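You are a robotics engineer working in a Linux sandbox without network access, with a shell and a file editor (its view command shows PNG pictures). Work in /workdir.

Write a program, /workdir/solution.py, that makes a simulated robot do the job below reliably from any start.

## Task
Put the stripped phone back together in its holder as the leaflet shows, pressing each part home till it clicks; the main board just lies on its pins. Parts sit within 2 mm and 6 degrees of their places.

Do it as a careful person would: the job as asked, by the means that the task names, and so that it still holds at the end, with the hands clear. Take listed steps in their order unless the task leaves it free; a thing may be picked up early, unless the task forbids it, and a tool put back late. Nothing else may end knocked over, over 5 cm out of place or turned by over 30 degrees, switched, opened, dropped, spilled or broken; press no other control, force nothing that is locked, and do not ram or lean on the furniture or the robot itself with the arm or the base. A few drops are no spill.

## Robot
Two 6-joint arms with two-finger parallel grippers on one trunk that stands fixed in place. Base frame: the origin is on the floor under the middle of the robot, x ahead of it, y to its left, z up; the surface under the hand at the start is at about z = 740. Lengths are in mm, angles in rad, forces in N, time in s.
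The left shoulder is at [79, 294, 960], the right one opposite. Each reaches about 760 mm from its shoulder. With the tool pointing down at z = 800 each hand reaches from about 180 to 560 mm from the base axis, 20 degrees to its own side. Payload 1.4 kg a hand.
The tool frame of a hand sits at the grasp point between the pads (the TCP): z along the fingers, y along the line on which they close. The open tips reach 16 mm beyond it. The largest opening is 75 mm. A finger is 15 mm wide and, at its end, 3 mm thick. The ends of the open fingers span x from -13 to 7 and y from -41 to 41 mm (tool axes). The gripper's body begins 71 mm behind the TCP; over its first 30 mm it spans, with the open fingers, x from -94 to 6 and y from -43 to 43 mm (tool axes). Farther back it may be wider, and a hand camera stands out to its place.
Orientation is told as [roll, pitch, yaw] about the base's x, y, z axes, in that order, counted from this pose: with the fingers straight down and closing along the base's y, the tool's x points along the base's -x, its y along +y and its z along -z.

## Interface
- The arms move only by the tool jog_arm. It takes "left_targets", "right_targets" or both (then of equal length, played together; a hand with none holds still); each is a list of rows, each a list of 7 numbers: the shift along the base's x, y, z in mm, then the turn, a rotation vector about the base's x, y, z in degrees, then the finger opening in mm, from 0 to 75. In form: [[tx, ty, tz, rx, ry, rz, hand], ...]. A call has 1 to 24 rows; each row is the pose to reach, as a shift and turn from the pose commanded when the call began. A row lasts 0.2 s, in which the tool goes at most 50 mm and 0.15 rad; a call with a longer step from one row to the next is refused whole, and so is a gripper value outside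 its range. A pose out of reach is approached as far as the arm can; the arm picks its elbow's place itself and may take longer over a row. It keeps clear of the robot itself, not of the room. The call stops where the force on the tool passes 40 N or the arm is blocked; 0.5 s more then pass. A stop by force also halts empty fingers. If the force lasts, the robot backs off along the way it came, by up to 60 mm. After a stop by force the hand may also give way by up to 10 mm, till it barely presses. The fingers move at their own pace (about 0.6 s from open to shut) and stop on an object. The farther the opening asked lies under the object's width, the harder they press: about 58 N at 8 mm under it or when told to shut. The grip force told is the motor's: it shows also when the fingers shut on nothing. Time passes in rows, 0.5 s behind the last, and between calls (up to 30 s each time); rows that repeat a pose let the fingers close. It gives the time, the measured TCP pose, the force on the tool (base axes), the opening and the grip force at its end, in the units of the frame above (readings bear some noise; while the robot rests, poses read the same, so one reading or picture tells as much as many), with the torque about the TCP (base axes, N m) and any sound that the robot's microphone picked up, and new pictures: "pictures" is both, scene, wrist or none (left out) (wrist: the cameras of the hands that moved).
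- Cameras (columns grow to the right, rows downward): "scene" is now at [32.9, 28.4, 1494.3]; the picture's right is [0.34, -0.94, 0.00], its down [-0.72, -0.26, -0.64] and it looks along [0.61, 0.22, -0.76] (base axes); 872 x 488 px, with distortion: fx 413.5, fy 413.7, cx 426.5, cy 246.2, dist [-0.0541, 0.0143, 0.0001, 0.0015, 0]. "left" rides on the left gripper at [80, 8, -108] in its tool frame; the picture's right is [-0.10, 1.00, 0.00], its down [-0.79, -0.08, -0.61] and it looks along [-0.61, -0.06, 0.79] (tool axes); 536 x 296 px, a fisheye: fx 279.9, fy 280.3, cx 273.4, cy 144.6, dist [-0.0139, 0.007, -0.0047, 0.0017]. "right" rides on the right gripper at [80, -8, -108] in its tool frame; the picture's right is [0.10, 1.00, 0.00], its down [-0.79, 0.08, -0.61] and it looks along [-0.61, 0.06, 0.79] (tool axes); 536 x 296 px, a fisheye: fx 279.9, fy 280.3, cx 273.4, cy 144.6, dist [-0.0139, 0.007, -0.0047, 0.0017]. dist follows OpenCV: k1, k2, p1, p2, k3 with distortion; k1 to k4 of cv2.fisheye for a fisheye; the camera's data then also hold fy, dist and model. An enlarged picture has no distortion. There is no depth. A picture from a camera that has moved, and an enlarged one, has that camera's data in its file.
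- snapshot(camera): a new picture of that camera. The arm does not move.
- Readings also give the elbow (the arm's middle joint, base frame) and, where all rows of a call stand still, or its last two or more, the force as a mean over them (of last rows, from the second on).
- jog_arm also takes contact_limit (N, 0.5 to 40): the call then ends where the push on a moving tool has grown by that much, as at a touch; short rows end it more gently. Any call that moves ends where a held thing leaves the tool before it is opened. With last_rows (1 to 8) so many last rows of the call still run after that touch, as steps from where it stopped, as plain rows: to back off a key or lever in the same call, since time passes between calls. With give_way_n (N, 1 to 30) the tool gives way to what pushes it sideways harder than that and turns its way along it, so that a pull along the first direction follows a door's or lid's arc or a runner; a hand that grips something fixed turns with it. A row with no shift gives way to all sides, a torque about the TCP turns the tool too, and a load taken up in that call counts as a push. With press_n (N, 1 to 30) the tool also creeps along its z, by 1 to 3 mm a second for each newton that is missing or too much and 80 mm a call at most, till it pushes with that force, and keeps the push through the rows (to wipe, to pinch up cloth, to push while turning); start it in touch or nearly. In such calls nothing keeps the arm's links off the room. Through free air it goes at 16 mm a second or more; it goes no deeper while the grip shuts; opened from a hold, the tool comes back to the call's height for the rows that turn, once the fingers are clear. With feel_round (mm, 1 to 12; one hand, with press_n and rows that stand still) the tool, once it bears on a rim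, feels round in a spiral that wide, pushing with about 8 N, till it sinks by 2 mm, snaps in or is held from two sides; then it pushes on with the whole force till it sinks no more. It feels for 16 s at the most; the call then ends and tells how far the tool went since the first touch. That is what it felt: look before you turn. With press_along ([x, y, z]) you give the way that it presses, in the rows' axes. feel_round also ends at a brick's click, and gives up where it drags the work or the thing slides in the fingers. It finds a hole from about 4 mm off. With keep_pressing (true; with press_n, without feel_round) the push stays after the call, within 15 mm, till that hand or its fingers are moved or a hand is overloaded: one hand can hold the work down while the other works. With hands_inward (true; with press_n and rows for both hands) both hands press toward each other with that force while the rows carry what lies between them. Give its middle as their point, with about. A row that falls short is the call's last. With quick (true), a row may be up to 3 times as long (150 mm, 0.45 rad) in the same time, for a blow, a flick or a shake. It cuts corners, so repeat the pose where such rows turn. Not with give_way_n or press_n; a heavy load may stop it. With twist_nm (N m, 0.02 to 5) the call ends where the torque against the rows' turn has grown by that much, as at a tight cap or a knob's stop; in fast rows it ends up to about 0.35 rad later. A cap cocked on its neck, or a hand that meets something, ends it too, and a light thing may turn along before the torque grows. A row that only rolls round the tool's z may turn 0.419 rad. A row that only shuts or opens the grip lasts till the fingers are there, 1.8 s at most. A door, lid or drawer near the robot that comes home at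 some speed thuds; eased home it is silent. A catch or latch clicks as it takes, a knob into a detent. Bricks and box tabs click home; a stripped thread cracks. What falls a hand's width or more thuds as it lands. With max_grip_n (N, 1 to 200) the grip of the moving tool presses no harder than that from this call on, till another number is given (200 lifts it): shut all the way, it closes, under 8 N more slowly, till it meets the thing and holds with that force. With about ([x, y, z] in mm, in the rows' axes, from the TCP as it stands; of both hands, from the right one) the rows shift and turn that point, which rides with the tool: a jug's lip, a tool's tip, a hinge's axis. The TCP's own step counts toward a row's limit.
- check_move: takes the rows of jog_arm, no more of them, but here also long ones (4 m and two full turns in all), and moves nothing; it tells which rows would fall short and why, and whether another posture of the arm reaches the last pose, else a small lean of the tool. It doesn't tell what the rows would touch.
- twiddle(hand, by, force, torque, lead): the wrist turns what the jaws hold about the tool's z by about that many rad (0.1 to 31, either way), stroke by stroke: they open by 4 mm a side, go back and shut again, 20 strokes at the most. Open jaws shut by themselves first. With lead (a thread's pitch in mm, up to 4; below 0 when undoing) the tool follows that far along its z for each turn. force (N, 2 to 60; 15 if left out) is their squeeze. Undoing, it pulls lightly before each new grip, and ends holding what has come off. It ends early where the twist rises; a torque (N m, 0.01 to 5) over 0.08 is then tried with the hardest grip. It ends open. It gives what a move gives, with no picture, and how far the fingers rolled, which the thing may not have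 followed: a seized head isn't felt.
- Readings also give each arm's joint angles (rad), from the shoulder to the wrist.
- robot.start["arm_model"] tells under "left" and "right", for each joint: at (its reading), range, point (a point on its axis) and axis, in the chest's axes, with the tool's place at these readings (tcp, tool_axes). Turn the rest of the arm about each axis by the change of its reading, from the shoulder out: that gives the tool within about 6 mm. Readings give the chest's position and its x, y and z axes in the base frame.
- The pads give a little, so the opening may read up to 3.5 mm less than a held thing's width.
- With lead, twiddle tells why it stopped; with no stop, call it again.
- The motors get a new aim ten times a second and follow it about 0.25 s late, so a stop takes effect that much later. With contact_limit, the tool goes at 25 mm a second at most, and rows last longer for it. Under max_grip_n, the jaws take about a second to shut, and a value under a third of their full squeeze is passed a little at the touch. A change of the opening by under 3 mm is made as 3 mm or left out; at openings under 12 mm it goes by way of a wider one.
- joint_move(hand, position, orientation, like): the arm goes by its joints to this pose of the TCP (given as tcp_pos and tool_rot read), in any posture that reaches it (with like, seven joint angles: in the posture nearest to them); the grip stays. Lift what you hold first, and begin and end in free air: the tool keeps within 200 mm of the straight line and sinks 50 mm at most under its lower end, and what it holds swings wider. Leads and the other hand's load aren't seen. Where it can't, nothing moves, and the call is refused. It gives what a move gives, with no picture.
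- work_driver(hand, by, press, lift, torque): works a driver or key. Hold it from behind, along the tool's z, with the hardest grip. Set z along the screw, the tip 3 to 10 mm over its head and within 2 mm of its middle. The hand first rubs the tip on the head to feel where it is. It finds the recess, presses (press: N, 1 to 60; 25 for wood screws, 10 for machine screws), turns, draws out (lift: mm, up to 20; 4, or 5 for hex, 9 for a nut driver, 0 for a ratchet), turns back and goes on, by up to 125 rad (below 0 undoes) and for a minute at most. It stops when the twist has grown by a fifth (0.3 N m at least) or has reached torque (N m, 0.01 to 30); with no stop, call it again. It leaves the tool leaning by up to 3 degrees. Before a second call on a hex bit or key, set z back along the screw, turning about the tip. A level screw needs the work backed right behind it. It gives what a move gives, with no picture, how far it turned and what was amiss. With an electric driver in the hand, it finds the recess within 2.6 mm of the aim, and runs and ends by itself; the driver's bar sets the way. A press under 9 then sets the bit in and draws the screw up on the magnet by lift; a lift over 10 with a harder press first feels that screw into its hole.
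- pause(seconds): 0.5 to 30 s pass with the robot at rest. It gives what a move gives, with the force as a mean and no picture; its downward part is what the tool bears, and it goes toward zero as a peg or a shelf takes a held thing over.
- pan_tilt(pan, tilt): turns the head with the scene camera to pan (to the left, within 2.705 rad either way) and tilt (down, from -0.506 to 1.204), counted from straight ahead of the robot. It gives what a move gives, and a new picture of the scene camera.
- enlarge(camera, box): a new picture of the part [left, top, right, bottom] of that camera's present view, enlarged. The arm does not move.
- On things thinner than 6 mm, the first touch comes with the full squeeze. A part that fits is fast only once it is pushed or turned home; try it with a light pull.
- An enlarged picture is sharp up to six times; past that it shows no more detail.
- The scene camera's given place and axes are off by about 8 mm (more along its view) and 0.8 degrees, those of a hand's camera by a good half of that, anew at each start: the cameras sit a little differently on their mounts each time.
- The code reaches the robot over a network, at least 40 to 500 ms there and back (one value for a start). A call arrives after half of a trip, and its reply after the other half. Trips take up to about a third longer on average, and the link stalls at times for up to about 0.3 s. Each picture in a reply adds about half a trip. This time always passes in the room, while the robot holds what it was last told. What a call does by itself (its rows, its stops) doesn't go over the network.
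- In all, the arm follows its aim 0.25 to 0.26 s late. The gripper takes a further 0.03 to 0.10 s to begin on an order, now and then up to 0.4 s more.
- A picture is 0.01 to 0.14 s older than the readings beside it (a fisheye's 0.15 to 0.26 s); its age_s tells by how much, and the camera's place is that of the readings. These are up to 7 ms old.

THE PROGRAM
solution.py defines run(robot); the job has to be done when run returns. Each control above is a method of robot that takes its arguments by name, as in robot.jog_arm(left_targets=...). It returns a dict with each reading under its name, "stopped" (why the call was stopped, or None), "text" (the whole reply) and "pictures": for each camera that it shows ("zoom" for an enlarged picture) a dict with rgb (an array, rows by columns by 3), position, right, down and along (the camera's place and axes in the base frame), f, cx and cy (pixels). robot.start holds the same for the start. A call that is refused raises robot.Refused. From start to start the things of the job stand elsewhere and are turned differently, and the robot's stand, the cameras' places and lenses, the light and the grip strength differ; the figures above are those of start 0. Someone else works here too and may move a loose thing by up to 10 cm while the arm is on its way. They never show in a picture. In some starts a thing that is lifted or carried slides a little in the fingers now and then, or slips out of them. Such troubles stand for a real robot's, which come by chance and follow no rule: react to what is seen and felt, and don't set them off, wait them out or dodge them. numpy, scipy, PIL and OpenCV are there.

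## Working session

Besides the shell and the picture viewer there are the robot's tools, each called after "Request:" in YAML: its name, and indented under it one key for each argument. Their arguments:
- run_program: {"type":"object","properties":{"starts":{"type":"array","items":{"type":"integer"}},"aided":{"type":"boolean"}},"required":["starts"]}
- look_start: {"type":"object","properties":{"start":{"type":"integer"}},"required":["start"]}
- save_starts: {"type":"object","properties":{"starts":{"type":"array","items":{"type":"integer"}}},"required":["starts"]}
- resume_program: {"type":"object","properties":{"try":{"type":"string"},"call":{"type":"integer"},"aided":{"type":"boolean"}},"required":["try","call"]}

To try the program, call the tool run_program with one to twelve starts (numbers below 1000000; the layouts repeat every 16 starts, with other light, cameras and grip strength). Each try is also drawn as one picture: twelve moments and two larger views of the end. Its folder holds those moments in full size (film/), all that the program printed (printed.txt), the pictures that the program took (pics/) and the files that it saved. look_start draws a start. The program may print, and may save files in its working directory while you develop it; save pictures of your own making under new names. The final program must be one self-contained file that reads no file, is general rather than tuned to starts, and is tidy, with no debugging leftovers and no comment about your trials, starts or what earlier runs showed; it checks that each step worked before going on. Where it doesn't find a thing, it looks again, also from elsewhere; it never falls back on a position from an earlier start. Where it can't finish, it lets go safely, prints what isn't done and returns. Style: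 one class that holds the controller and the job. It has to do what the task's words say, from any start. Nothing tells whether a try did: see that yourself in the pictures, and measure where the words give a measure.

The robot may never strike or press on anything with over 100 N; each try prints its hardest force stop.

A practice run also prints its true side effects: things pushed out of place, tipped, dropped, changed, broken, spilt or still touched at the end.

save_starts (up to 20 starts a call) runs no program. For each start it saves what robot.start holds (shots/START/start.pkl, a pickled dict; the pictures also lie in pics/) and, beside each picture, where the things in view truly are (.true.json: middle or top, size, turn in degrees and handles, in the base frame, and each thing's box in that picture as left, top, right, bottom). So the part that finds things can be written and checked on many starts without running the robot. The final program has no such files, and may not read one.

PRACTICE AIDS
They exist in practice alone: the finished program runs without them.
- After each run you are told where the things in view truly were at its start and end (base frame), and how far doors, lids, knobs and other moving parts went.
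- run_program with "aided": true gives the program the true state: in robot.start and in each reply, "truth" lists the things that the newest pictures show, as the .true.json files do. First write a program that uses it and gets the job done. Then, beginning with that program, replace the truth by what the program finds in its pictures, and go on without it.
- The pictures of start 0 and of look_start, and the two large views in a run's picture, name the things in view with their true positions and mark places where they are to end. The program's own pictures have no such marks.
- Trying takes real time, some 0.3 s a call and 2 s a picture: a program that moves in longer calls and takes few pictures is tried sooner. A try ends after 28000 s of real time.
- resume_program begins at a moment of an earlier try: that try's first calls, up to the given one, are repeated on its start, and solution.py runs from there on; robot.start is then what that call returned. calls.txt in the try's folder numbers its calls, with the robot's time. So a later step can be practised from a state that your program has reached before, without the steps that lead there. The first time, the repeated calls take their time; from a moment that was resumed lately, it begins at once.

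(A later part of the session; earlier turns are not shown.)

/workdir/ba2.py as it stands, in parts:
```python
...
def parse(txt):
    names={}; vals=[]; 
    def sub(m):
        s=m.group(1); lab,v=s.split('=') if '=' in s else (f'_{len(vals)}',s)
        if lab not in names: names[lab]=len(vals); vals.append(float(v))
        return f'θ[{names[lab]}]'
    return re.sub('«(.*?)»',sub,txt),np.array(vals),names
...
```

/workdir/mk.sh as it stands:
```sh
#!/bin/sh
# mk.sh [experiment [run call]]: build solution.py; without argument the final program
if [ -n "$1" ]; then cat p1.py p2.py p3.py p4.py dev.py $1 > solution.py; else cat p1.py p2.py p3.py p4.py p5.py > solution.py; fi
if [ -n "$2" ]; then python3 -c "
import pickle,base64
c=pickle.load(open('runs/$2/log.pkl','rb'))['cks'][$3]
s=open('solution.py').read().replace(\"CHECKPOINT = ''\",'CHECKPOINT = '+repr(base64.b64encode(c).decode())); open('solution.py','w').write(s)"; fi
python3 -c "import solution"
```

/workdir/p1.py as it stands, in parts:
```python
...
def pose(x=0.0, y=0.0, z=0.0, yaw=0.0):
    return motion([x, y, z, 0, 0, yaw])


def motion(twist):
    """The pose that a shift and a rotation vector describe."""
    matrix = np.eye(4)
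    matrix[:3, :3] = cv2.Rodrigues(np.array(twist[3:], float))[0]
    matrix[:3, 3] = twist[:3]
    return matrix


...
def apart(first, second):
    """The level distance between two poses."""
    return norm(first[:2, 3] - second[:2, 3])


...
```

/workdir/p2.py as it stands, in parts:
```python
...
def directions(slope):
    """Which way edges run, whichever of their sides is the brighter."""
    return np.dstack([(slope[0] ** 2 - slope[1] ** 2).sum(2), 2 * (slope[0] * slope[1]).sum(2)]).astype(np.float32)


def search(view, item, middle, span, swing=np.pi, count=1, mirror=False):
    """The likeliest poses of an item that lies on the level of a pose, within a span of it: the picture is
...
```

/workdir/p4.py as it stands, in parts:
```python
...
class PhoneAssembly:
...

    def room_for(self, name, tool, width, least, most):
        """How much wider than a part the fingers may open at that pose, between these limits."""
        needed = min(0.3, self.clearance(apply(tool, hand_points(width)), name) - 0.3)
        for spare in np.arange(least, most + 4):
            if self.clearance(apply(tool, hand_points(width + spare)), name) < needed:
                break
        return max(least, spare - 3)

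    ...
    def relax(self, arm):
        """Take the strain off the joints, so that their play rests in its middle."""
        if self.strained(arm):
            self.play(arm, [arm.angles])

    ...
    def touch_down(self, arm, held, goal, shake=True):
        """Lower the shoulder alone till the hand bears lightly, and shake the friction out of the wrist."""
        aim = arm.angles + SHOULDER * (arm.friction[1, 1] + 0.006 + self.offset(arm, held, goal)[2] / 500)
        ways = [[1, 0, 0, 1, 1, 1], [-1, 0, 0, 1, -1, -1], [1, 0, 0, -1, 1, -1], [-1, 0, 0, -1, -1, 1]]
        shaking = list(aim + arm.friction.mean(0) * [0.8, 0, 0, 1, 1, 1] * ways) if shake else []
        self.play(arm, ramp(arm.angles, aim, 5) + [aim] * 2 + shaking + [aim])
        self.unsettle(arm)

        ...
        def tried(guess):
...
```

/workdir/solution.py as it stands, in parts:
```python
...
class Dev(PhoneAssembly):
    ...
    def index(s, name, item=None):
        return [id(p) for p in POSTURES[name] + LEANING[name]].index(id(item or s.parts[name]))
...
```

```bash
cd /workdir; sed -n 420,700p p4.py
```

```text
        size = np.clip(np.ptp(spots, axis=0).max(), 90, widest)
        return self.enlarge(arm.name, (spots.min(0) + spots.max(0)) / 2, size, size)

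    def scene_of(self, arm, but=None):
        """What a hand's camera sees besides a part, or without a name besides the holder, in that camera's axes."""
        back = inv(self.camera(arm))
        tool = back @ self.tool(arm)
        things = self.things(but) + self.bench if but else self.things()[1:]
        scene = [(model, back @ place) for model, place in things]
        if arm.load and arm.load.name != but:
            scene.append((self.parts[arm.load.name].model, tool @ arm.load.place))
        return scene + hand_scene(tool, self.width(arm))

    def match(self, view, model, others, guess, *priors):
        """Fit a model; a later, wider prior counts where it fits clearly better."""
        best = Record(share=-1, count=1)
        for prior in priors:
            if best.share < 0.85:
                result = fit(view, lambda place: outline(view, model, place, others), guess, prior)
                if result.share > best.share + 0.1 and result.share * result.count >= best.share * best.count:
                    best = result
        return best

    def observe(self, arm, view, name, place, *owns, needed=0.6):
        """Fit a part, or without a name the holder, near a place that is known to within one of its own covariances.
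        Corrects the filter, and gives the pose in the phone's axes; None if it is not there."""
        def mismatch(change, seen):
            return twist_of(inv(seen) @ inv(self.camera(arm, change)) @ place)

        guess = inv(self.camera(arm)) @ place
        slope = slopes(lambda change: mismatch(change, guess), 40)[1]
        priors = [slope @ self.spread @ slope.T + own for own in owns]
        model = self.parts[name].model if name else self.phone
        result = self.match(view, model, self.scene_of(arm, name), guess, *priors)
        if result.share < needed:
            return None
        gain = self.spread @ slope.T @ inv(result.prior)
        change = np.zeros(40)
        for _ in range(4):
            change = gain @ (slope @ change - mismatch(change, result.place))
        self.state = self.state + change
        self.spread = self.spread - gain @ (result.prior - result.spread) @ gain.T
        return self.camera(arm) @ result.place

    def observe_holder(self, arm, view):
        for looseness in (0, 1):
            self.spread[:4, :4] += looseness * variances(2.5, 2.5, 0, 0.02)
            if self.observe(arm, view, None, np.eye(4), 1e-6 * np.eye(6), needed=0.5) is not None:
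                return
        self.adrift = True
        raise Trouble("the holder is not where it was")

    def overview(self):
        """A picture of the mat from the head, with the holder's pose in it."""
        for arm in self.arms:
            self.park(arm)
        self.order("pan_tilt", pan=self.pans[0], tilt=0.97)
        view = view_of(self.reading["pictures"]["scene"])
        holder = search(view, HOLDER, inv(view.given) @ pose(500, 0, 740 - MAT), (220, 320))[0][1]
        view = self.close_up(holder, 640)
        result = self.match(view, self.phone, [], holder, variances(4, 4, 14, 0.015, 0.015, 0.06))
        if result.share < 0.55:
            self.pans.append(self.pans.pop(0))
            raise Trouble("the holder is not to be seen")
        return view, result.place

    def close_up(self, place, width):
        """An enlarged picture from the head, about that wide at a pose in its camera's axes."""
        view = view_of(self.reading["pictures"]["scene"])
        return self.enlarge("scene", project(view, place[:3, 3]), *np.array([1, 0.56]) * width * view.f / place[2, 3])

    def sharpened(self, view, holder):
        return mosaic(view, [self.close_up(holder @ pose(x, 0, STAND), 380) for x in (-135, 135)])

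    def survey(self):
        """Find the holder with the scene camera: the first time with all parts, later to follow where it went."""
        view, holder = self.overview()
        self.landmark = pose(*(view.given @ holder)[:3, 3], yaw_of(view.given @ holder))
        if not self.bench:
            self.state[:4] = *self.landmark[:3, 3], yaw_of(self.landmark)
            self.take_stock(self.sharpened(view, holder), holder)
        shift = levelled(inv(pose(*self.state[:4])) @ self.head_error @ self.landmark, 0)
        if norm(twist_of(shift) * [1, 1, 0, 0, 0, 80]) > 4:
            moved = pose(*self.state[:4]) @ shift
            self.state[:4] = *moved[:3, 3], yaw_of(moved)
            self.spread[:4, :4] += variances(2, 2, 0, 0.015)
            self.bench = [(model, inv(shift) @ place) for model, place in self.bench]
            self.places = {name: place if self.in_guides(name) else inv(shift) @ place
                           for name, place in self.places.items()}
        self.adrift = False
        return view, holder

    def take_stock(self, view, holder):
        """Find the parts, the plainest to see first: the cover lies on the mat, the others on small stands."""
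        self.bench = [(BENCH, np.eye(4))]
        levels = {name: MAT if name == "back cover" else STAND for name in PARTS}
        options = [(score, name, inv(holder) @ place) for name, item in PARTS.items()
                   for score, place in search(view, item, holder @ pose(z=levels[name]), (290, 150), count=8)]
        for _, name, place in sorted(options, key=lambda option: -option[0]):
            if name not in self.places and self.ground(name, place) < MAT + 1:
                self.places[name] = place
                if levels[name] == STAND:
                    stand = prism(rect(0, 0, *0.8 * PARTS[name].size[:2]), MAT - STAND, 0)
                    self.bench.append((build((stand, "mat"), shade=0), place))

    def lose(self, name, place):
        """A part is gone from that place."""
        self.places.pop(name, None)
        self.misses.append(place)

    def find(self, name):
        """Seek a part all over the bench, and note the likeliest place: near where it was, and not yet tried.
        Where the head sees nothing like it, a hand's camera will scan the mat."""
        view, holder = self.survey()
        view, last = self.sharpened(view, holder), (self.misses or [PARTS[name].seat])[0]
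        scene = [(model, holder @ place) for model, place in self.things() + self.bench[:1]]
        grid = [self.bench[0][1] @ pose(x, y) for x in range(-220, 221, 55) for y in range(-80, 90, 55)]
        options = [(0.65, PARTS[name], levelled(spot, self.ground(name, spot))) for spot in [last, *grid]]
        for item in (item for item in POSTURES[name] if item.size[2] < 5 * item.size[:2].min()):
            for score, place in search(view, item, holder @ pose(z=STAND), (310, 170), count=4 if item.tilt else 10):
                place = self.rested(name, item, inv(holder) @ place, inv(holder))
                score += 0.6 * evidence(view, item.model, holder @ place, scene) - 0.15 * bool(item.tilt)
                options.append((score, item, place))

        def promise(option):
            score, _, place = option
            tries = sum(apart(place, miss) < 25 for miss in self.misses[1:])
            return score - np.sqrt(apart(place, last)) / 65 - 0.35 * tries

        _, self.parts[name], self.places[name] = max(options, key=promise)
        self.vague.add(name)
        if len(self.misses) > 1:
            self.pans.append(self.pans.pop(0))

    def rested(self, name, item, place, camera):
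        """That pose, moved along the line of sight from above till it lies flat on something."""
        ray = (place[:3, 3] - camera[:3, 3]) / (place[2, 3] - camera[2, 3])
        for z in np.arange(10, MAT - 8, -2):
            ground = self.ground(name, pose(*ray * (z - place[2, 3])) @ place, item)
            if ground > z - 1:
                break
        z = min(ground, z + 2)
        return levelled(pose(*ray * (z - place[2, 3])) @ place, z)

    def examine(self, name):
        """Look closely at a part whose place is only roughly known, from where a hand's camera sees it best."""
        place = self.places[name]
        top = self.corners(name, place)[:, 2].max()
        over = levelled(place, top + 28 - self.parts[name].size[2])
        way = self.best_way(name, self.grasps(name), over, over)
        if way.total == np.inf:
            self.lose(name, place)
            raise Trouble("it is out of reach")
        self.failures.append((way.arm, way.start @ way.tool))
        self.hover(way.arm, way.start @ way.tool @ pose(x=-10), top + 24, 75)
        self.parts[name], self.places[name] = self.recognise(way.arm, name)
        self.vague.remove(name)
        self.failures.pop()

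    def recognise(self, arm, name):
        """The posture and the pose of a part, sought with a hand's camera round where it is thought to be."""
        view, results = self.look(arm, self.corners(name, self.places[name], 30)), []
        for aslant, postures in ((False, POSTURES[name]), (True, POSTURES[name] + LEANING[name])):
            results += [self.likeliest(arm, view, name, posture, aslant) for posture in postures
                        if posture.size[2] < 60]
            best = max(results, key=lambda result: result.worth)
            if best.share > 0.88 and best.worth > 1:
                break
        if best.worth < 0.66 or best.item.plain and min(best.share, best.worth) < 0.82:
            self.lose(name, self.places[name])
            raise Trouble("it is not where it was thought to be")
        real = best.place @ best.item.frame
        item = min(POSTURES[name], key=lambda posture: tilt_of(real @ inv(posture.frame)))
        found = real @ inv(item.frame)
        if item.plain and not 1 < item.tilt < 2:
            item = POSTURES[name][hollow(view, item, inv(self.camera(arm)) @ found)]
        flat = self.rested(name, item, found, self.camera(arm))
        return item, flat if tilt_of(found) < 0.07 and abs(flat[2, 3] - found[2, 3]) < 3 else found

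    def likeliest(self, arm, view, name, item, aslant):
        """The best fit of a part in one posture near where it is thought to be, flat on what is under it or aslant."""
        scene, camera, place = self.scene_of(arm, name), self.camera(arm), self.places[name]

        def tried(guess):
            seen = inv(camera) @ (guess if aslant else self.rested(name, item, guess, camera))
            result = self.match(view, item.model, scene, seen, loosely(item, seen, aslant))
            worth = result.share * min(1, result.count / 45) + 0.5 * evidence(view, item.model, result.place, scene)
            worth += 0.3 * np.log((1 + result.share * result.count) / 50) + 0.05 * (item is self.parts[name])
            if aslant:
                unsupported = abs(self.clearance(apply(camera @ result.place, footprint(item)), name))
                worth -= 0.15 + 0.03 * max(0, unsupported - 2)
            return Record(item=item, place=camera @ result.place, share=result.share, worth=worth)

        level = levelled(place, place[2, 3] if aslant else self.ground(name, place, item))
        count = 7 if item.plain and not aslant else 3
        guesses = [camera @ guess for _, guess in search(view, item, inv(camera) @ level, (35, 35), count=count)]
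        results = [tried(guess) for guess in guesses + [place] * (item is self.parts[name])]
        best = max(results, key=lambda result: result.worth)
        if best.share < 0.88 and item.tilt in (0, np.pi):
            top = pose(z=item.size[2])
            turns = [(0, 0, 1.57), (0, 0, 3.14), (0, 0, -1.57), (0.5, 0, 0), (-0.5, 0, 0), (0, 0.5, 0), (0, -0.5, 0)]
            results += [tried(best.place @ top @ motion([0, 0, 0, *turn]) @ inv(top)) for turn in turns[:3 + 4 * aslant]]
        return max(results, key=lambda result: result.worth)

    def spot(self, arm, name):
        """Measure a part's place anew before it is taken. One that has been examined time and again is trusted
        to lie there even if the hand cannot see it."""
        item, place = self.parts[name], self.places[name]
        turn, tilted = 0.04 if item.turns else 1e-3, tilt_of(place) > 0.03
        own = variances(2, 2, 1, 0.05, 0.05, turn) if tilted else variances(2, 2, 0.2, 0.004, 0.004, turn)
        view = self.look(arm, self.corners(name, place, 8))
        found = self.observe(arm, view, name, place, own, needed=0.6 if item.tilt and item.wall else 0.76)
        if found is None and sum(apart(there, place) < 50 for _, there in self.failures) < 3:
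            self.vague.add(name)
            raise Trouble("it does not lie as was thought")
        return place if found is None else found

    def seen_in_hand(self, arm, view):
        load = arm.load
        result = self.match(view, PARTS[load.name].model, self.scene_of(arm, load.name), inv(arm.mount) @ load.taken,
                            load.spread, load.spread + load.slide)
        if result.share < 0.4:
            raise Trouble("it is not clear how it sits in the fingers")
        return arm.mount @ result.place

    def check_load(self, arm, view):
        """Measure how the part sits in the fingers; if it seems to have slid, look again before another background."""
        load, place = arm.load, self.seen_in_hand(arm, view)
        if differ(load.place, place, load.spread):
            self.lift(arm, self.lowest(arm, arm.angles) + 3)
            view = self.look(arm, self.corners(load.name, self.tool(arm) @ place, 10))
            first, place = place, self.seen_in_hand(arm, view)
            if differ(load.place, place, load.spread):
                if differ(first, place, load.spread):
                    raise Trouble("it is not clear how it sits in the fingers")
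                load.taken = place
        load.place = place

    def look_over(self, arm, name):
        """Look at a part's seat, and at the part if it is in the fingers."""
        points = self.corners(name, PARTS[name].seat, 20)
        if arm.load:
            points = np.vstack([points, self.corners(name, self.tool(arm) @ arm.load.place, 3)])
        view = self.look(arm, points, 230)
        self.observe_holder(arm, view)
        if arm.load:
            self.check_load(arm, view)
        return view

    def inspect(self, arm, name):
        """See how a part lies at its seat."""
        self.vague.add(name)
        self.play(arm, [arm.angles], max(arm.opening, 60))
        view, place = self.look_over(arm, name), self.places[name]
        own = variances(0.8, 0.8, 1.2, 0.05, 0.05, 0.035 if PARTS[name].turns else 1e-3)
        found = self.observe(arm, view, name, levelled(place, PARTS[name].seat[2, 3] + 1), own, 7 * own, needed=0.5)
        if found is None:
            raise Trouble("it is not to be seen in its seat")
        self.vague.remove(name)
        self.places[name] = self.settled(arm, name, found)

    def calibrate(self, arm):
        """Find how the hand's camera sits from the fingers, and the joints' offsets from views of the holder."""
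        self.travel(arm, self.nearest(arm, fingers_at((arm.side * 170, -85, 50), arm.side * -1.0, -0.4, 0)), 66)
        view = self.look(arm, apply(self.tool(arm), [[6, -48, 20], [6, 48, 20], [-40, 0, -22]]))
        result = fit(view, lambda place: finger_outline(view, self.width(arm), place), inv(arm.mount),
                     carried(variances(4, 4, 6, 0.008, 0.008, 0.008), arm.mount))
        if result.share < 0.8:
            raise Trouble("the fingers are not to be seen")
        arm.mount = inv(result.place)
        for number, (y, z, turn, lean) in enumerate([(-35, 60, -1.2, -0.5), (-35, 45, 0.4, 0.3), (10, 30, 0, 0.55)]):
            self.travel(arm, self.nearest(arm, fingers_at((0, y, z), arm.side * turn, lean, 0)), 75)
            view = self.look(arm, stack(rect(0, 0, 70, 150), 0))
            if number == 0:
                holder = self.camera(arm) @ search(view, HOLDER, inv(self.camera(arm)), (50, 50), 0.14)[0][1]
                self.absorb(arm, inv(holder) @ self.tool(arm))
            self.observe_holder(arm, view)
        self.head_error = pose(*self.state[:4]) @ inv(self.landmark)
        arm.calibrated = True

    def absorb(self, arm, tool):
```

```bash
cd /workdir; sed -n 700,980p p4.py; sed -n 205,284p p2.py
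```

```text
    def absorb(self, arm, tool):
        """Move the state, without making it surer, so that the tool has about that pose."""
        for _ in range(3):
            error, slope = slopes(lambda change: twist_of(inv(tool) @ self.tool(arm, change=change)), 40)
            own = variances(1, 1, 10, 0.05, 0.05, 0.05)
            self.state = self.state - self.spread @ slope.T @ solve(slope @ self.spread @ slope.T + own, error)

    # -- planning

    def grasps(self, name, shift=0.0):
        """The ways to hold a part, the best first: a hand that leans back a little sees and grips best.
        One that lies face down is taken near the end that rises as the hand leans over the other way."""
        item, found = self.parts[name], []
        leans = np.radians(range(-42, 45, 12) if item.tilt else range(-34, 45, 4))
        for lean, arm, turn in itertools.product(leans, self.arms, np.radians(range(0, 360, 90 if item.turns else 15))):
            width, length = item.size[1::-1] if abs(np.sin(turn)) > 0.5 else item.size[:2]
            back = np.sign(lean) * np.clip(length / 2 - 6, 0, 20) * (item.tilt > 2) if item.tilt else item.back
            frame = pose(z=item.size[2], yaw=turn) @ pose(y=shift * length - back)
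            if width < 66 and abs(shift * length - back) < length / 2 - 3:
                found.append(Record(arm=arm, turn=turn, lean=lean, width=width, frame=frame, landing=None,
                                    tool=frame @ fingers_at((0, 0, 0), 0, lean, item.grip),
                                    cost=1.3 * abs(lean + 0.25) - 0.3 + 3 * abs(shift)))
        return sorted(found, key=lambda grasp: grasp.cost)

    def strain(self, name, grasp, place, spare=3.5):
        """What it costs, with the part at that place, to be near the end of the arm's reach, near other things,
        and near where the hand has failed before."""
        tool = place @ grasp.tool
        room = leeway(grasp.arm, self.angles_for(grasp.arm, tool))
        if room < 0.02:
            return np.inf
        points = apply(tool, hand_points(grasp.width + spare))
        if place[2, 3] < MAT + 1:
            # Beside a thin part the fingertips simply come to rest on the mat.
            points[:, 2] += np.clip(place[2, 3] + 0.8 - points[:, 2].min(), 0, 2.5)
        clear = self.clearance(points, name)
        failed = sum(arm is grasp.arm and norm(twist_of(inv(tool) @ there) * np.repeat([1, 100], 3)) < 30
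                     for arm, there in self.failures)
        return 250 * max(0, 0.14 - room) ** 2 + 2.5 * max(0, 0.8 - clear) + 0.5 * failed

    def best_way(self, name, grasps, start, goal):
        """The cheapest plan to take the part from a place to a goal."""
        item, best = self.parts[name], Record(total=np.inf)
        turns = item.turns or 12
        for grasp in grasps:
            if grasp.cost >= best.total:
                break
            cost = grasp.cost + self.strain(name, grasp, goal @ pose(z=item.mouth / 2))
            for number in sorted(range(turns), key=lambda number: min(number, turns - number)):
                place = start @ pose(yaw=2 * np.pi * number / turns)
                total = cost + 0.8 * bool(number and not item.turns)
                total += self.strain(name, grasp, place, 6) if total < best.total else np.inf
                if total < best.total:
                    best = Record(**vars(grasp), start=place, goal=goal, total=total)
        return best

    def ways_over(self, name, grasps, stops):
        """Single grasps, each with a goal, that tip a part toward its right side over a free place: so far that it
        falls on that side or, if it is thick and lies face down, first onto an edge. The wrist stays over the mat
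        or before it."""
        item, real, mat = self.parts[name], PARTS[name], inv(self.bench[0][1])
        for grasp, side in itertools.product(grasps, range(4)):
            stands = item.tilt > 2 and real.size[1 - side % 2] < 5 * real.size[2]
            turn = tipped(real, side, np.pi / 2 if stands else 1.26 if item.tilt > 2 else 0.5)
            tool = turn @ inv(item.frame) @ grasp.tool
            drop = max(0, 4 - apply(tool, hand_points(grasp.width + 10))[:, 2].min())
            for stop in stops if drop < (12 if stands else 45) else ():
                goal, wrist = stop @ pose(z=drop) @ turn @ inv(item.frame), apply(mat @ stop @ tool, [0, 0, -200])
                if abs(wrist[0]) < 270 and wrist[1] < 90 and self.strain(name, grasp, goal, 10) < 0.1:
                    edge = POSTURES[name][2 + side]
                    landing = (edge, stop @ turn @ inv(edge.frame)) if stands else (real, stop)
                    yield [Record(**vars(grasp) | dict(cost=grasp.cost + drop / 20, landing=landing))], goal
                    break

    def make_plan(self, name):
        """How to take a part to its seat or turn it over, or else to a free place on the mat where it lies better."""
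        item, start, grasps = self.parts[name], self.places[name], self.grasps(name)
        stops, ways = self.free_places(name, start), [(grasps, item.seat)]
        if item.tilt:
            # The hands can lean farthest at the near corners of the mat.
            corners = sorted((self.bench[0][1] @ pose(x, -70) for x in (-160, 160)), key=lambda at: apart(at, start))
            stops = [stop for corner in corners for stop in self.free_places(name, corner)]
            ways = list(self.ways_over(name, grasps, stops))

        def onward(place):
            return min((self.best_way(name, some, place, goal) for some, goal in ways),
                       key=lambda plan: plan.total, default=Record(total=np.inf))

        best = onward(start)
        if best.total < (3 if item.tilt else 1.6):
            return best
        least, taking = best.total, [grasp for shift in (0, 0.28, -0.28) for grasp in self.grasps(name, shift)]
        taking = sorted(taking, key=lambda grasp: grasp.cost + self.strain(name, grasp, start, 6))[:90]
        taking.sort(key=lambda grasp: grasp.cost)
        ways = [([grasp for grasp in some if self.strain(name, grasp, goal @ pose(z=item.mouth / 2)) < 4], goal)
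                for some, goal in ways]
        for stop in stops:
            first = self.best_way(name, taking, start, stop)
            total = 0.5 + max(first.total, 0) + abs(yaw_of(stop)) / 4
            if total < least:
                total += np.clip(onward(stop).total, 0, 6 + 3 * abs(yaw_of(stop)))
            if total < least:
                least, best = total, first
        if least == np.inf:
            self.lose(name, start)
            raise Trouble("it is out of reach")
        return best

    def outdated(self, name, plan):
        """Whether the part lies too differently from what a plan took for granted."""
        place = self.places[name]
        return (np.abs(self.corners(name, place) - self.corners(name, plan.start)).max() > 12
                or self.strain(name, plan, place, 6) > self.strain(name, plan, plan.start, 6) + 4)

    def free_places(self, name, near):
        """For each way round, the two free places for a part on the mat that lie nearest to a pose."""
        mat = self.bench[0][1]
        spots = [mat @ pose(x, y, MAT) for x in range(-220, 221, 20) for y in range(-80, 61, 20)]
        spots = sorted((spot for spot in spots if abs(spot[0, 3]) > 70), key=lambda spot: apart(spot, near))
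        for yaw in np.radians(np.arange(-180, 180, 20)):
            turned = (pose(*spot[:3, 3], yaw) for spot in spots[:40])
            yield from itertools.islice((place for place in turned if self.ground(name, place, margin=7) < MAT + 1), 2)

    # -- the steps

    def pick(self, name):
        plan = self.plan = self.make_plan(name)
        arm, item, place = plan.arm, self.parts[name], plan.start
        spare = min(self.room_for(name, place @ plan.tool, plan.width, 6, 26), 75 - plan.width)
        self.places[name] = place
        self.failures.append((arm, place @ plan.tool))
        self.hover(arm, place @ plan.tool, self.corners(name, place)[:, 2].max() + 14, plan.width + spare)
        place = self.places[name] = self.spot(arm, name)
        if self.worth_pressing(name) or self.outdated(name, plan):
            return
        held, goal = inv(plan.tool) @ plan.frame, place @ plan.frame
        across = 0.4 if spare > 12 else 0.7
        self.line_up(arm, held, goal, [across, 0.5, 0.05, 12, 10, 10], 0.9, above=12)
        grounded = self.clearance(apply(pose(z=-1) @ place @ plan.tool, hand_points(self.width(arm))), name) < 0
        if spare < 16 or grounded:
            self.line_up(arm, held, goal, [across, 0.5, 0.4, 10, 10, 10], 0.7, above=item.grip + 3)
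        if grounded:
            self.touch_down(arm, held, goal, shake=False)
            self.relax(arm)
        else:
            self.line_up(arm, held, goal, [across, 0.5, 0.9, 10, 10, 10], 0.5)
        self.close_on(arm, name)
        taken = held @ inv(motion(self.offset(arm, held, goal) * [0, 1, 1, 1, 0, 0])) @ inv(plan.frame)
        spread = variances(0.25, 0.6, 0.6, 0.04, 0.02, 0.01 if item.turns else 1e-3)
        slide = variances(0.3, 2.5, 2, 0.25, 0.13, 0.03 if item.turns else 1e-3)
        arm.load = Record(name=name, taken=taken, place=taken, width=self.width(arm), origin=self.places.pop(name),
                          spread=carried(spread, plan.frame), slide=carried(slide, plan.frame), goal=plan.goal, tries=0)
        self.presses, self.misses, self.failures = 0, [], []

    def close_on(self, arm, name):
        """Halt the fingers just short of the part before they shut: met at speed, it would tip."""
        for opening in (self.plan.width + 3.8, self.plan.width + 0.8, 0):
            self.play(arm, [arm.command] * 3, opening, max_grip_n=22)
        if not -2.5 < self.width(arm) - self.plan.width < 1.5:
            empty = self.width(arm) < 2
            self.set_fingers(arm, max(self.width(arm), self.plan.width) + 6)
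            self.lift(arm, self.corners(name, self.places[name])[:, 2].max() + 5)
            self.vague.add(name)
            if empty:
                self.lose(name, self.places[name])
            raise Trouble("the fingers did not take it squarely")

    def deliver(self, arm):
        """Take the part to its goal; if that fails again and again, lay it down to take it anew."""
        load = arm.load
        load.tries += 1
        if load.tries > 2:
            self.set_aside(arm)
        elif load.goal is not PARTS[load.name].seat:
            self.set_down(arm, load.goal, self.plan.landing)
        else:
            self.insert(arm, load.name)
            self.release(arm, load.goal, 14)
            if not self.clicks:
                self.inspect(arm, load.name)

    def set_aside(self, arm):
        """Lay the part on the mat near where it was taken, best turned as it belongs."""
        load = arm.load
        self.set_down(arm, min(self.free_places(load.name, load.origin), default=load.origin,
                               key=lambda place: self.strain(load.name, self.plan, place, 8) + abs(yaw_of(place))))

    def set_down(self, arm, place, landing=None):
        """Lay the part at a place; if it is tipped there, landing is its posture and pose once it has been let go."""
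        name, level, ground = arm.load.name, pose(*place[:3, 3]), (landing[1] if landing else place)[2, 3]
        held = axes_at((inv(self.plan.tool) @ inv(place))[:3, :3].T, arm.load.place[:3, 3])
        self.hover(arm, level @ inv(held), ground + HOVER)
        with suppress(Trouble):
            self.line_up(arm, held, level, [0.4, 0.4, 0.1, 15, 15, 5], 1.0, above=6)
            if self.corners(name, place)[:, 2].min() > ground + 3:
                self.line_up(arm, held, level, [0.2, 0.2, 0.4, 25, 25, 5], 0.8)
            else:
                self.touch_down(arm, held, level, shake=False)
        if arm.load:
            self.relax(arm)
            self.release(arm, place, 50)
            self.parts[name], self.places[name] = landing or (self.parts[name], levelled(self.places[name], ground))

    def insert(self, arm, name):
        """Line the part up over its seat and lower it, till it is seen to stand in its guides."""
        item = PARTS[name]
        mouth, reach = item.seat @ pose(z=item.mouth), item.size[:2] / 2
        weights = [1, 1, 0.12, max(reach[1], 14), reach[0], norm(reach) if item.turns else 2]
        self.hover(arm, mouth @ self.plan.tool, item.seat[2, 3] + HOVER)
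        self.look_over(arm, name)
        self.line_up(arm, arm.load.place, mouth, weights, 0.7, above=6)
        for allowed in (1.0, 1.2, 1.5, 1.9):
            self.look_over(arm, name)
            self.line_up(arm, arm.load.place, mouth, weights, 0.25, above=5)
            self.touch_down(arm, arm.load.place, item.seat)
            self.look_over(arm, name)
            place = self.settled(arm, name, self.tool(arm) @ arm.load.place)
            centred = self.astray(name, place)[0] < allowed * max(1, item.mouth / 2.7)
            if self.clicks or centred and place[2, 3] < mouth[2, 3] + 2.2:
                return
            self.lift(arm, mouth[2, 3] + 2)
        raise Trouble("it does not find its guides")

    def release(self, arm, goal, widest):
        """Let go and rise from where the hand stood: a finger that opens against a wall pushes the hand aside
        and stays beside the part."""
        name, place, rest = arm.load.name, self.tool(arm) @ arm.load.place, arm.angles
        self.places[name], arm.load = place, None
        self.vague.add(name)
        spare = self.room_for(name, pose(z=PROUD) @ goal @ self.plan.tool, self.width(arm), 4.2, widest)
        self.set_fingers(arm, self.width(arm) + spare)
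        height = self.corners(name, place)[:, 2].max() + 5
        self.move(arm, self.raised(arm, rest, height + 10))
        self.lift(arm, height)
        self.unsettle(arm)

    def press_home(self, arm, name):
        """Press the part till it clicks; one that does not click is only touched, to make it settle."""
        self.presses += 1
        self.vague.add(name)
        self.press(arm, name, PRESSES if PARTS[name].clicks else (4,))
        if not self.clicks and self.presses < 3:
            self.inspect(arm, name)

    def press_again(self, arm):
        """A fitted part has popped out of its seat: press them again, the nearest first, till one clicks."""
        self.clicks = 0
        for name in sorted(self.done, key=lambda name: apart(PARTS[name].seat, PARTS[self.done[-1]].seat)):
            if PARTS[name].clicks and not self.clicks:
                self.press(arm, name, PRESSES[:2])
        self.popped = False
        if not self.clicks:
            raise Trouble("a part was heard to pop, but none clicks again")

    def press(self, arm, name, forces):
        """Press on the part's top with the fingertips, which lean forward so that they bear on nothing else."""
        item = PARTS[name]
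        top = item.seat @ pose(z=item.size[2] + 1)
        tools = [fingers_at((0, 0, 0), turn, lean, 0.01) for turn in (self.plan.turn, 0)
                 for lean in np.arange(np.clip(self.plan.lean, 0.07, 0.6), 0.85, 0.07)]
        held = inv(max(tools, key=lambda tool: min(0.05, leeway(arm, self.angles_for(arm, top @ tool)))))
        offset = self.offset(arm, held, top)
        if norm(offset[:2]) > 20 or norm(offset[3:]) > 0.17:
            self.hover(arm, top @ inv(held), top[2, 3] + 12, 60)
            self.look_over(arm, name)
        self.set_fingers(arm, 12 if item.size.max() >= 18 else 4)
        self.line_up(arm, held, top, [1, 1, 0.1, 5, 5, 2], 0.7, above=7)
        self.touch_down(arm, held, top, shake=False)
        if norm(self.offset(arm, held, top)[:2]) < 0.3 * item.size[:2].min():
            self.push(arm, held, forces)
        self.lift(arm, top[2, 3] + 5)

    def push(self, arm, held, forces):
        """Bear on a pose in the hand harder and harder, till something clicks."""
        rest, (tool, jacobian) = arm.command, forward(arm, arm.angles)
        give = jacobian.T @ np.r_[0, 0, -1, np.cross(tool[:3, :3] @ held[:3, 3], [0, 0, -1])] / STIFFNESS
        for force in forces:
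            if not self.clicks:
                self.play(arm, ramp(arm.command, rest + force * give, 3) + [rest + force * give] * 2)
        self.play(arm, ramp(arm.command, rest, 2) + [arm.angles])
        self.unsettle(arm)
    for met in (there, absent):
        faces = (met.pair * len(COLOURS) + met.material) * 2 + (met.shade > 0.2)
        for face in np.unique(faces[SHINY[met.material]]):
            met.tone[faces == face] += np.clip(np.median((seen - met.tone)[faces == face], axis=0), -0.5, 0.5)
    misfits = [np.tanh((((seen - met.tone) * [1, 0.7, 0.7]) ** 2).sum(1) / 0.6) for met in (there, absent)]
    return 1 - (misfits[0].mean() + 0.02) / (misfits[1].mean() + 0.02)


def hollow(view, item, place):
    """Whether the top of a plain box shows a rim: a step in brightness that runs along one of its sides."""
    for side in range(4):
        width, length = np.roll(item.size[:2], side)
        x, y = np.meshgrid(np.linspace(-0.3, 0.3, 15) * width, length / 2 - np.arange(1, 6, 0.25))
        strip = apply(place @ pose(z=item.size[2], yaw=side * np.pi / 2), np.dstack([x, y, 0 * x]))
        brightness = tones(pixels(view.rgb, project(view, strip)))[..., 0]
        steps = np.median(brightness[3:] - brightness[:-3], axis=1)
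        if np.abs(steps - np.median(steps)).max() > 0.12:
            return True
    return False


def mosaic(view, tiles):
    """A view, magnified and overlaid with closer ones from the same place."""
    zoom = tiles[0].f / view.f
    rgb = cv2.resize(view.rgb, None, fx=zoom, fy=zoom)
    whole = Record(rgb=rgb, f=tiles[0].f, centre=(view.centre + 0.5) * zoom - 0.5, size=np.array(rgb.shape[1::-1]),
                   given=view.given)
    for tile in tiles:
        ratio = whole.f / tile.f
        cv2.warpAffine(tile.rgb, np.c_[ratio * np.eye(2), whole.centre - ratio * tile.centre], tuple(whole.size),
                       rgb, borderMode=cv2.BORDER_TRANSPARENT)
    return whole


def directions(slope):
    """Which way edges run, whichever of their sides is the brighter."""
    return np.dstack([(slope[0] ** 2 - slope[1] ** 2).sum(2), 2 * (slope[0] * slope[1]).sum(2)]).astype(np.float32)


def search(view, item, middle, span, swing=np.pi, count=1, mirror=False):
    """The likeliest poses of an item that lies on the level of a pose, within a span of it: the picture is
    laid flat on the item's top and matched with a drawing of the item, turned all ways. Of a mirror, which
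    may have any tone, only the edges count."""
    cell = min(item.size[:2].mean() / 20, 2.5)
    half = int(norm(item.size[:2]) / 2 / cell + 7)
    level = middle @ pose(z=item.size[2])

    def grid(nx, ny):
        y, x = np.mgrid[-ny:ny + 1, -nx:nx + 1] * cell
        return apply(level, np.dstack([x, y, 0 * x]))

    steps = (np.array(span) / cell).astype(int)
    spots = project(view, grid(*steps + half))
    blur = 0.35 * cell * view.f / level[2, 3]
    flat = cv2.GaussianBlur(tones(pixels(cv2.GaussianBlur(view.rgb, (0, 0), blur), spots)), (0, 0), 0.6)
    slope = np.array(np.gradient(flat, axis=(0, 1))) * inside(view, spots, 2)[..., None]
    slope /= np.sqrt((slope ** 2).sum((0, 3), keepdims=True) + 0.05 ** 2)
    feature = directions(slope) if mirror else -(np.gradient(slope[0], axis=0) + np.gradient(slope[1], axis=1))
    rays = grid(half, half).reshape(-1, 3)
    best = np.zeros(2 * steps[::-1] + 1, np.float32)
    angles = np.zeros_like(best)
    swing = min(swing, np.pi / item.turns) if item.turns else 0
    for angle in np.linspace(-swing, swing, 2 * int(np.ceil(swing / 0.132)) + 1):
        met = render([(item.model, middle @ pose(yaw=angle))], rays)
        for gleam in (0.4, -0.5) if SHINY[item.model.materials[0]] and not mirror else (0.4 * mirror,):
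            drawing = met.tone - TONES[0] + np.outer(SHINY[met.material], [gleam, 0, 0])
            drawing = cv2.GaussianBlur(drawing.reshape(2 * half + 1, -1, 3).astype(np.float32), (0, 0), 0.7)
            edges = np.array(np.gradient(drawing, axis=(0, 1)))
            strength = np.sqrt((edges ** 2).sum((0, 3), keepdims=True))
            if mirror:
                drawing = directions(edges / np.sqrt(strength + 1e-6))
            score = cv2.matchTemplate(feature.astype(np.float32), drawing, cv2.TM_CCORR) / strength.sum()
            angles[score > best] = angle
            best = np.maximum(best, score)
    found = []
    for _ in range(count):
        _, score, _, (x, y) = cv2.minMaxLoc(best)
        found.append((score, middle @ pose(*(np.array([x, y]) - steps) * cell, 0, angles[y, x])))
        cv2.circle(best, (x, y), 8, 0, -1)
    return found
```

```bash
cd /workdir; cp p2.py p2_mirror.py; cp p4.py p4_v11c.py
python3 - <<'EOF'
s=open('p2.py').read(); o=open('p2_v11b.py').read()
s=s[:s.index('def directions(slope)')]+o[o.index('def search(view'):]
open('p2.py','w').write(s)
s=open('p4.py').read()
def sub(a,b):
    global s
    assert s.count(a)==1,(s.count(a),a)
    s=s.replace(a,b)
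sub("best.item.plain and min(best.share, best.worth) < 0.82","best.item.plain and best.share + best.worth < 1.68")
sub("""            results += [tried(best.place @ top @ motion([0, 0, 0, *turn]) @ inv(top)) for turn in turns[:3 + 4 * aslant]]
""","""            turns = turns if aslant else turns[:3]
            results += [tried(best.place @ top @ motion([0, 0, 0, *turn]) @ inv(top)) for turn in turns]
""")
sub("if found is None and sum(apart(there, place) < 50 for _, there in self.failures) < 3:","if found is None and self.attempts(place) < 3:")
sub("""    def room_for(self, name, tool""","""    def attempts(self, place):
        \"\"\"How often a hand has set out to take the part near that place.\"\"\"
        return sum(apart(there, place) < 50 for _, there in self.failures)

    def room_for(self, name, tool""")
sub("""        if grounded:
            self.touch_down(arm, held, goal, shake=False)
            self.relax(arm)
        else:
""","""        if grounded and self.attempts(place) > 1:
            # Fingertips that have missed a thin part are kept on the ground while they shut.
            self.touch_down(arm, held, pose(z=-4) @ goal, shake=False)
        elif grounded:
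            self.touch_down(arm, held, goal, shake=False)
            self.relax(arm)
        else:
""")
sub("""            if empty:
                self.lose""","""            if empty and self.attempts(self.places[name]) > 2:
                self.lose""")
open('p4.py','w').write(s)
EOF
diff p2.py p2_v11b.py; ./mk.sh; awk 'length>120{print FILENAME": "FNR}' solution.py; python3 -m pyflakes solution.py 2>&1 | head; wc -l solution.py; cat p5.py; sed -n 1,40p p1.py
```

```text
213,225d212
< def hollow(view, item, place):
<     """Whether the top of a plain box shows a rim: a step in brightness that runs along one of its sides."""
<     for side in range(4):
<         width, length = np.roll(item.size[:2], side)
<         x, y = np.meshgrid(np.linspace(-0.3, 0.3, 15) * width, length / 2 - np.arange(1, 6, 0.25))
<         strip = apply(place @ pose(z=item.size[2], yaw=side * np.pi / 2), np.dstack([x, y, 0 * x]))
<         brightness = tones(pixels(view.rgb, project(view, strip)))[..., 0]
<         steps = np.median(brightness[3:] - brightness[:-3], axis=1)
<         if np.abs(steps - np.median(steps)).max() > 0.12:
<             return True
<     return False
< 
< 
solution.py: 230
python3.13: No module named pyflakes
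1672 solution.py


def run(robot):
    PhoneAssembly(robot).run()
"""Put the stripped phone back together in its holder.

All poses are 4 x 4 matrices in the phone's own axes: the origin in the middle of its floor, X across
it, Y toward its camera end, Z up. Lengths are in mm, angles in rad, forces in N.
"""
import itertools
from contextlib import suppress
from types import SimpleNamespace as Record

import cv2
import numpy as np
from numpy.linalg import LinAlgError, inv, norm, solve
from scipy.spatial import ConvexHull
from scipy.spatial.transform import Rotation


# ---------------------------------------------------------------------------------------- geometry

def pose(x=0.0, y=0.0, z=0.0, yaw=0.0):
    return motion([x, y, z, 0, 0, yaw])


def motion(twist):
    """The pose that a shift and a rotation vector describe."""
    matrix = np.eye(4)
    matrix[:3, :3] = cv2.Rodrigues(np.array(twist[3:], float))[0]
    matrix[:3, 3] = twist[:3]
    return matrix


def twist_of(matrix):
    return np.append(matrix[:3, 3], cv2.Rodrigues(matrix[:3, :3])[0])


def axes_at(axes, place):
    matrix = np.eye(4)
    matrix[:3, :3] = np.transpose(axes)
    matrix[:3, 3] = place
    return matrix
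```

```bash
cd /workdir; sed -n 222,234p solution.py; python3 - <<'EOF'
import ast,collections,re
s=open('solution.py').read(); t=ast.parse(s)
names=[n.name for n in ast.walk(t) if isinstance(n,(ast.FunctionDef,ast.ClassDef))]
names+=[x.id for n in t.body if isinstance(n,ast.Assign) for tt in n.targets for x in ast.walk(tt) if isinstance(x,ast.Name)]
for n in names:
    if len(re.findall(r'\b'+n+r'\b',s))<2: print('unused',n)
EOF
```

```text
def tipped(item, side, tilt):
    """A part's pose when it is tipped over the foot of one of its four sides."""
    edge = pose(yaw=side * np.pi / 2) @ pose(y=item.size[1 - side % 2] / 2)
    return edge @ motion([0, 0, 0, -tilt, 0, 0]) @ inv(edge)


def lying(item, side, tilt):
    """A part that leans, lies on a side or face down, as if it were another part; frame is the real one's pose in that."""
    (_, material), *details = solids = item.model.solids
    if item.wall:
        inner, roof = item.size[:2] - 2 * item.wall, item.size[2] - item.wall
        section = [(0, 0.3), (item.wall, 0.3), (item.wall, roof), (0, roof)]
unused __init__
```

```bash
cd /workdir; python3 - <<'EOF'
s=open('p1.py').read()
a='''    """A part that leans, lies on a side or face down, as if it were another part; frame is the real one's pose in that."""'''
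b='''    """A part that leans, lies on a side or face down, as if it were another part; frame is the real one's pose."""'''
assert a in s
open('p1.py','w').write(s.replace(a,b))
EOF
./mk.sh; awk 'length>120{print FILENAME": "FNR}' solution.py; cp solution.py solution_v11.py
```

```text
(no output)
```

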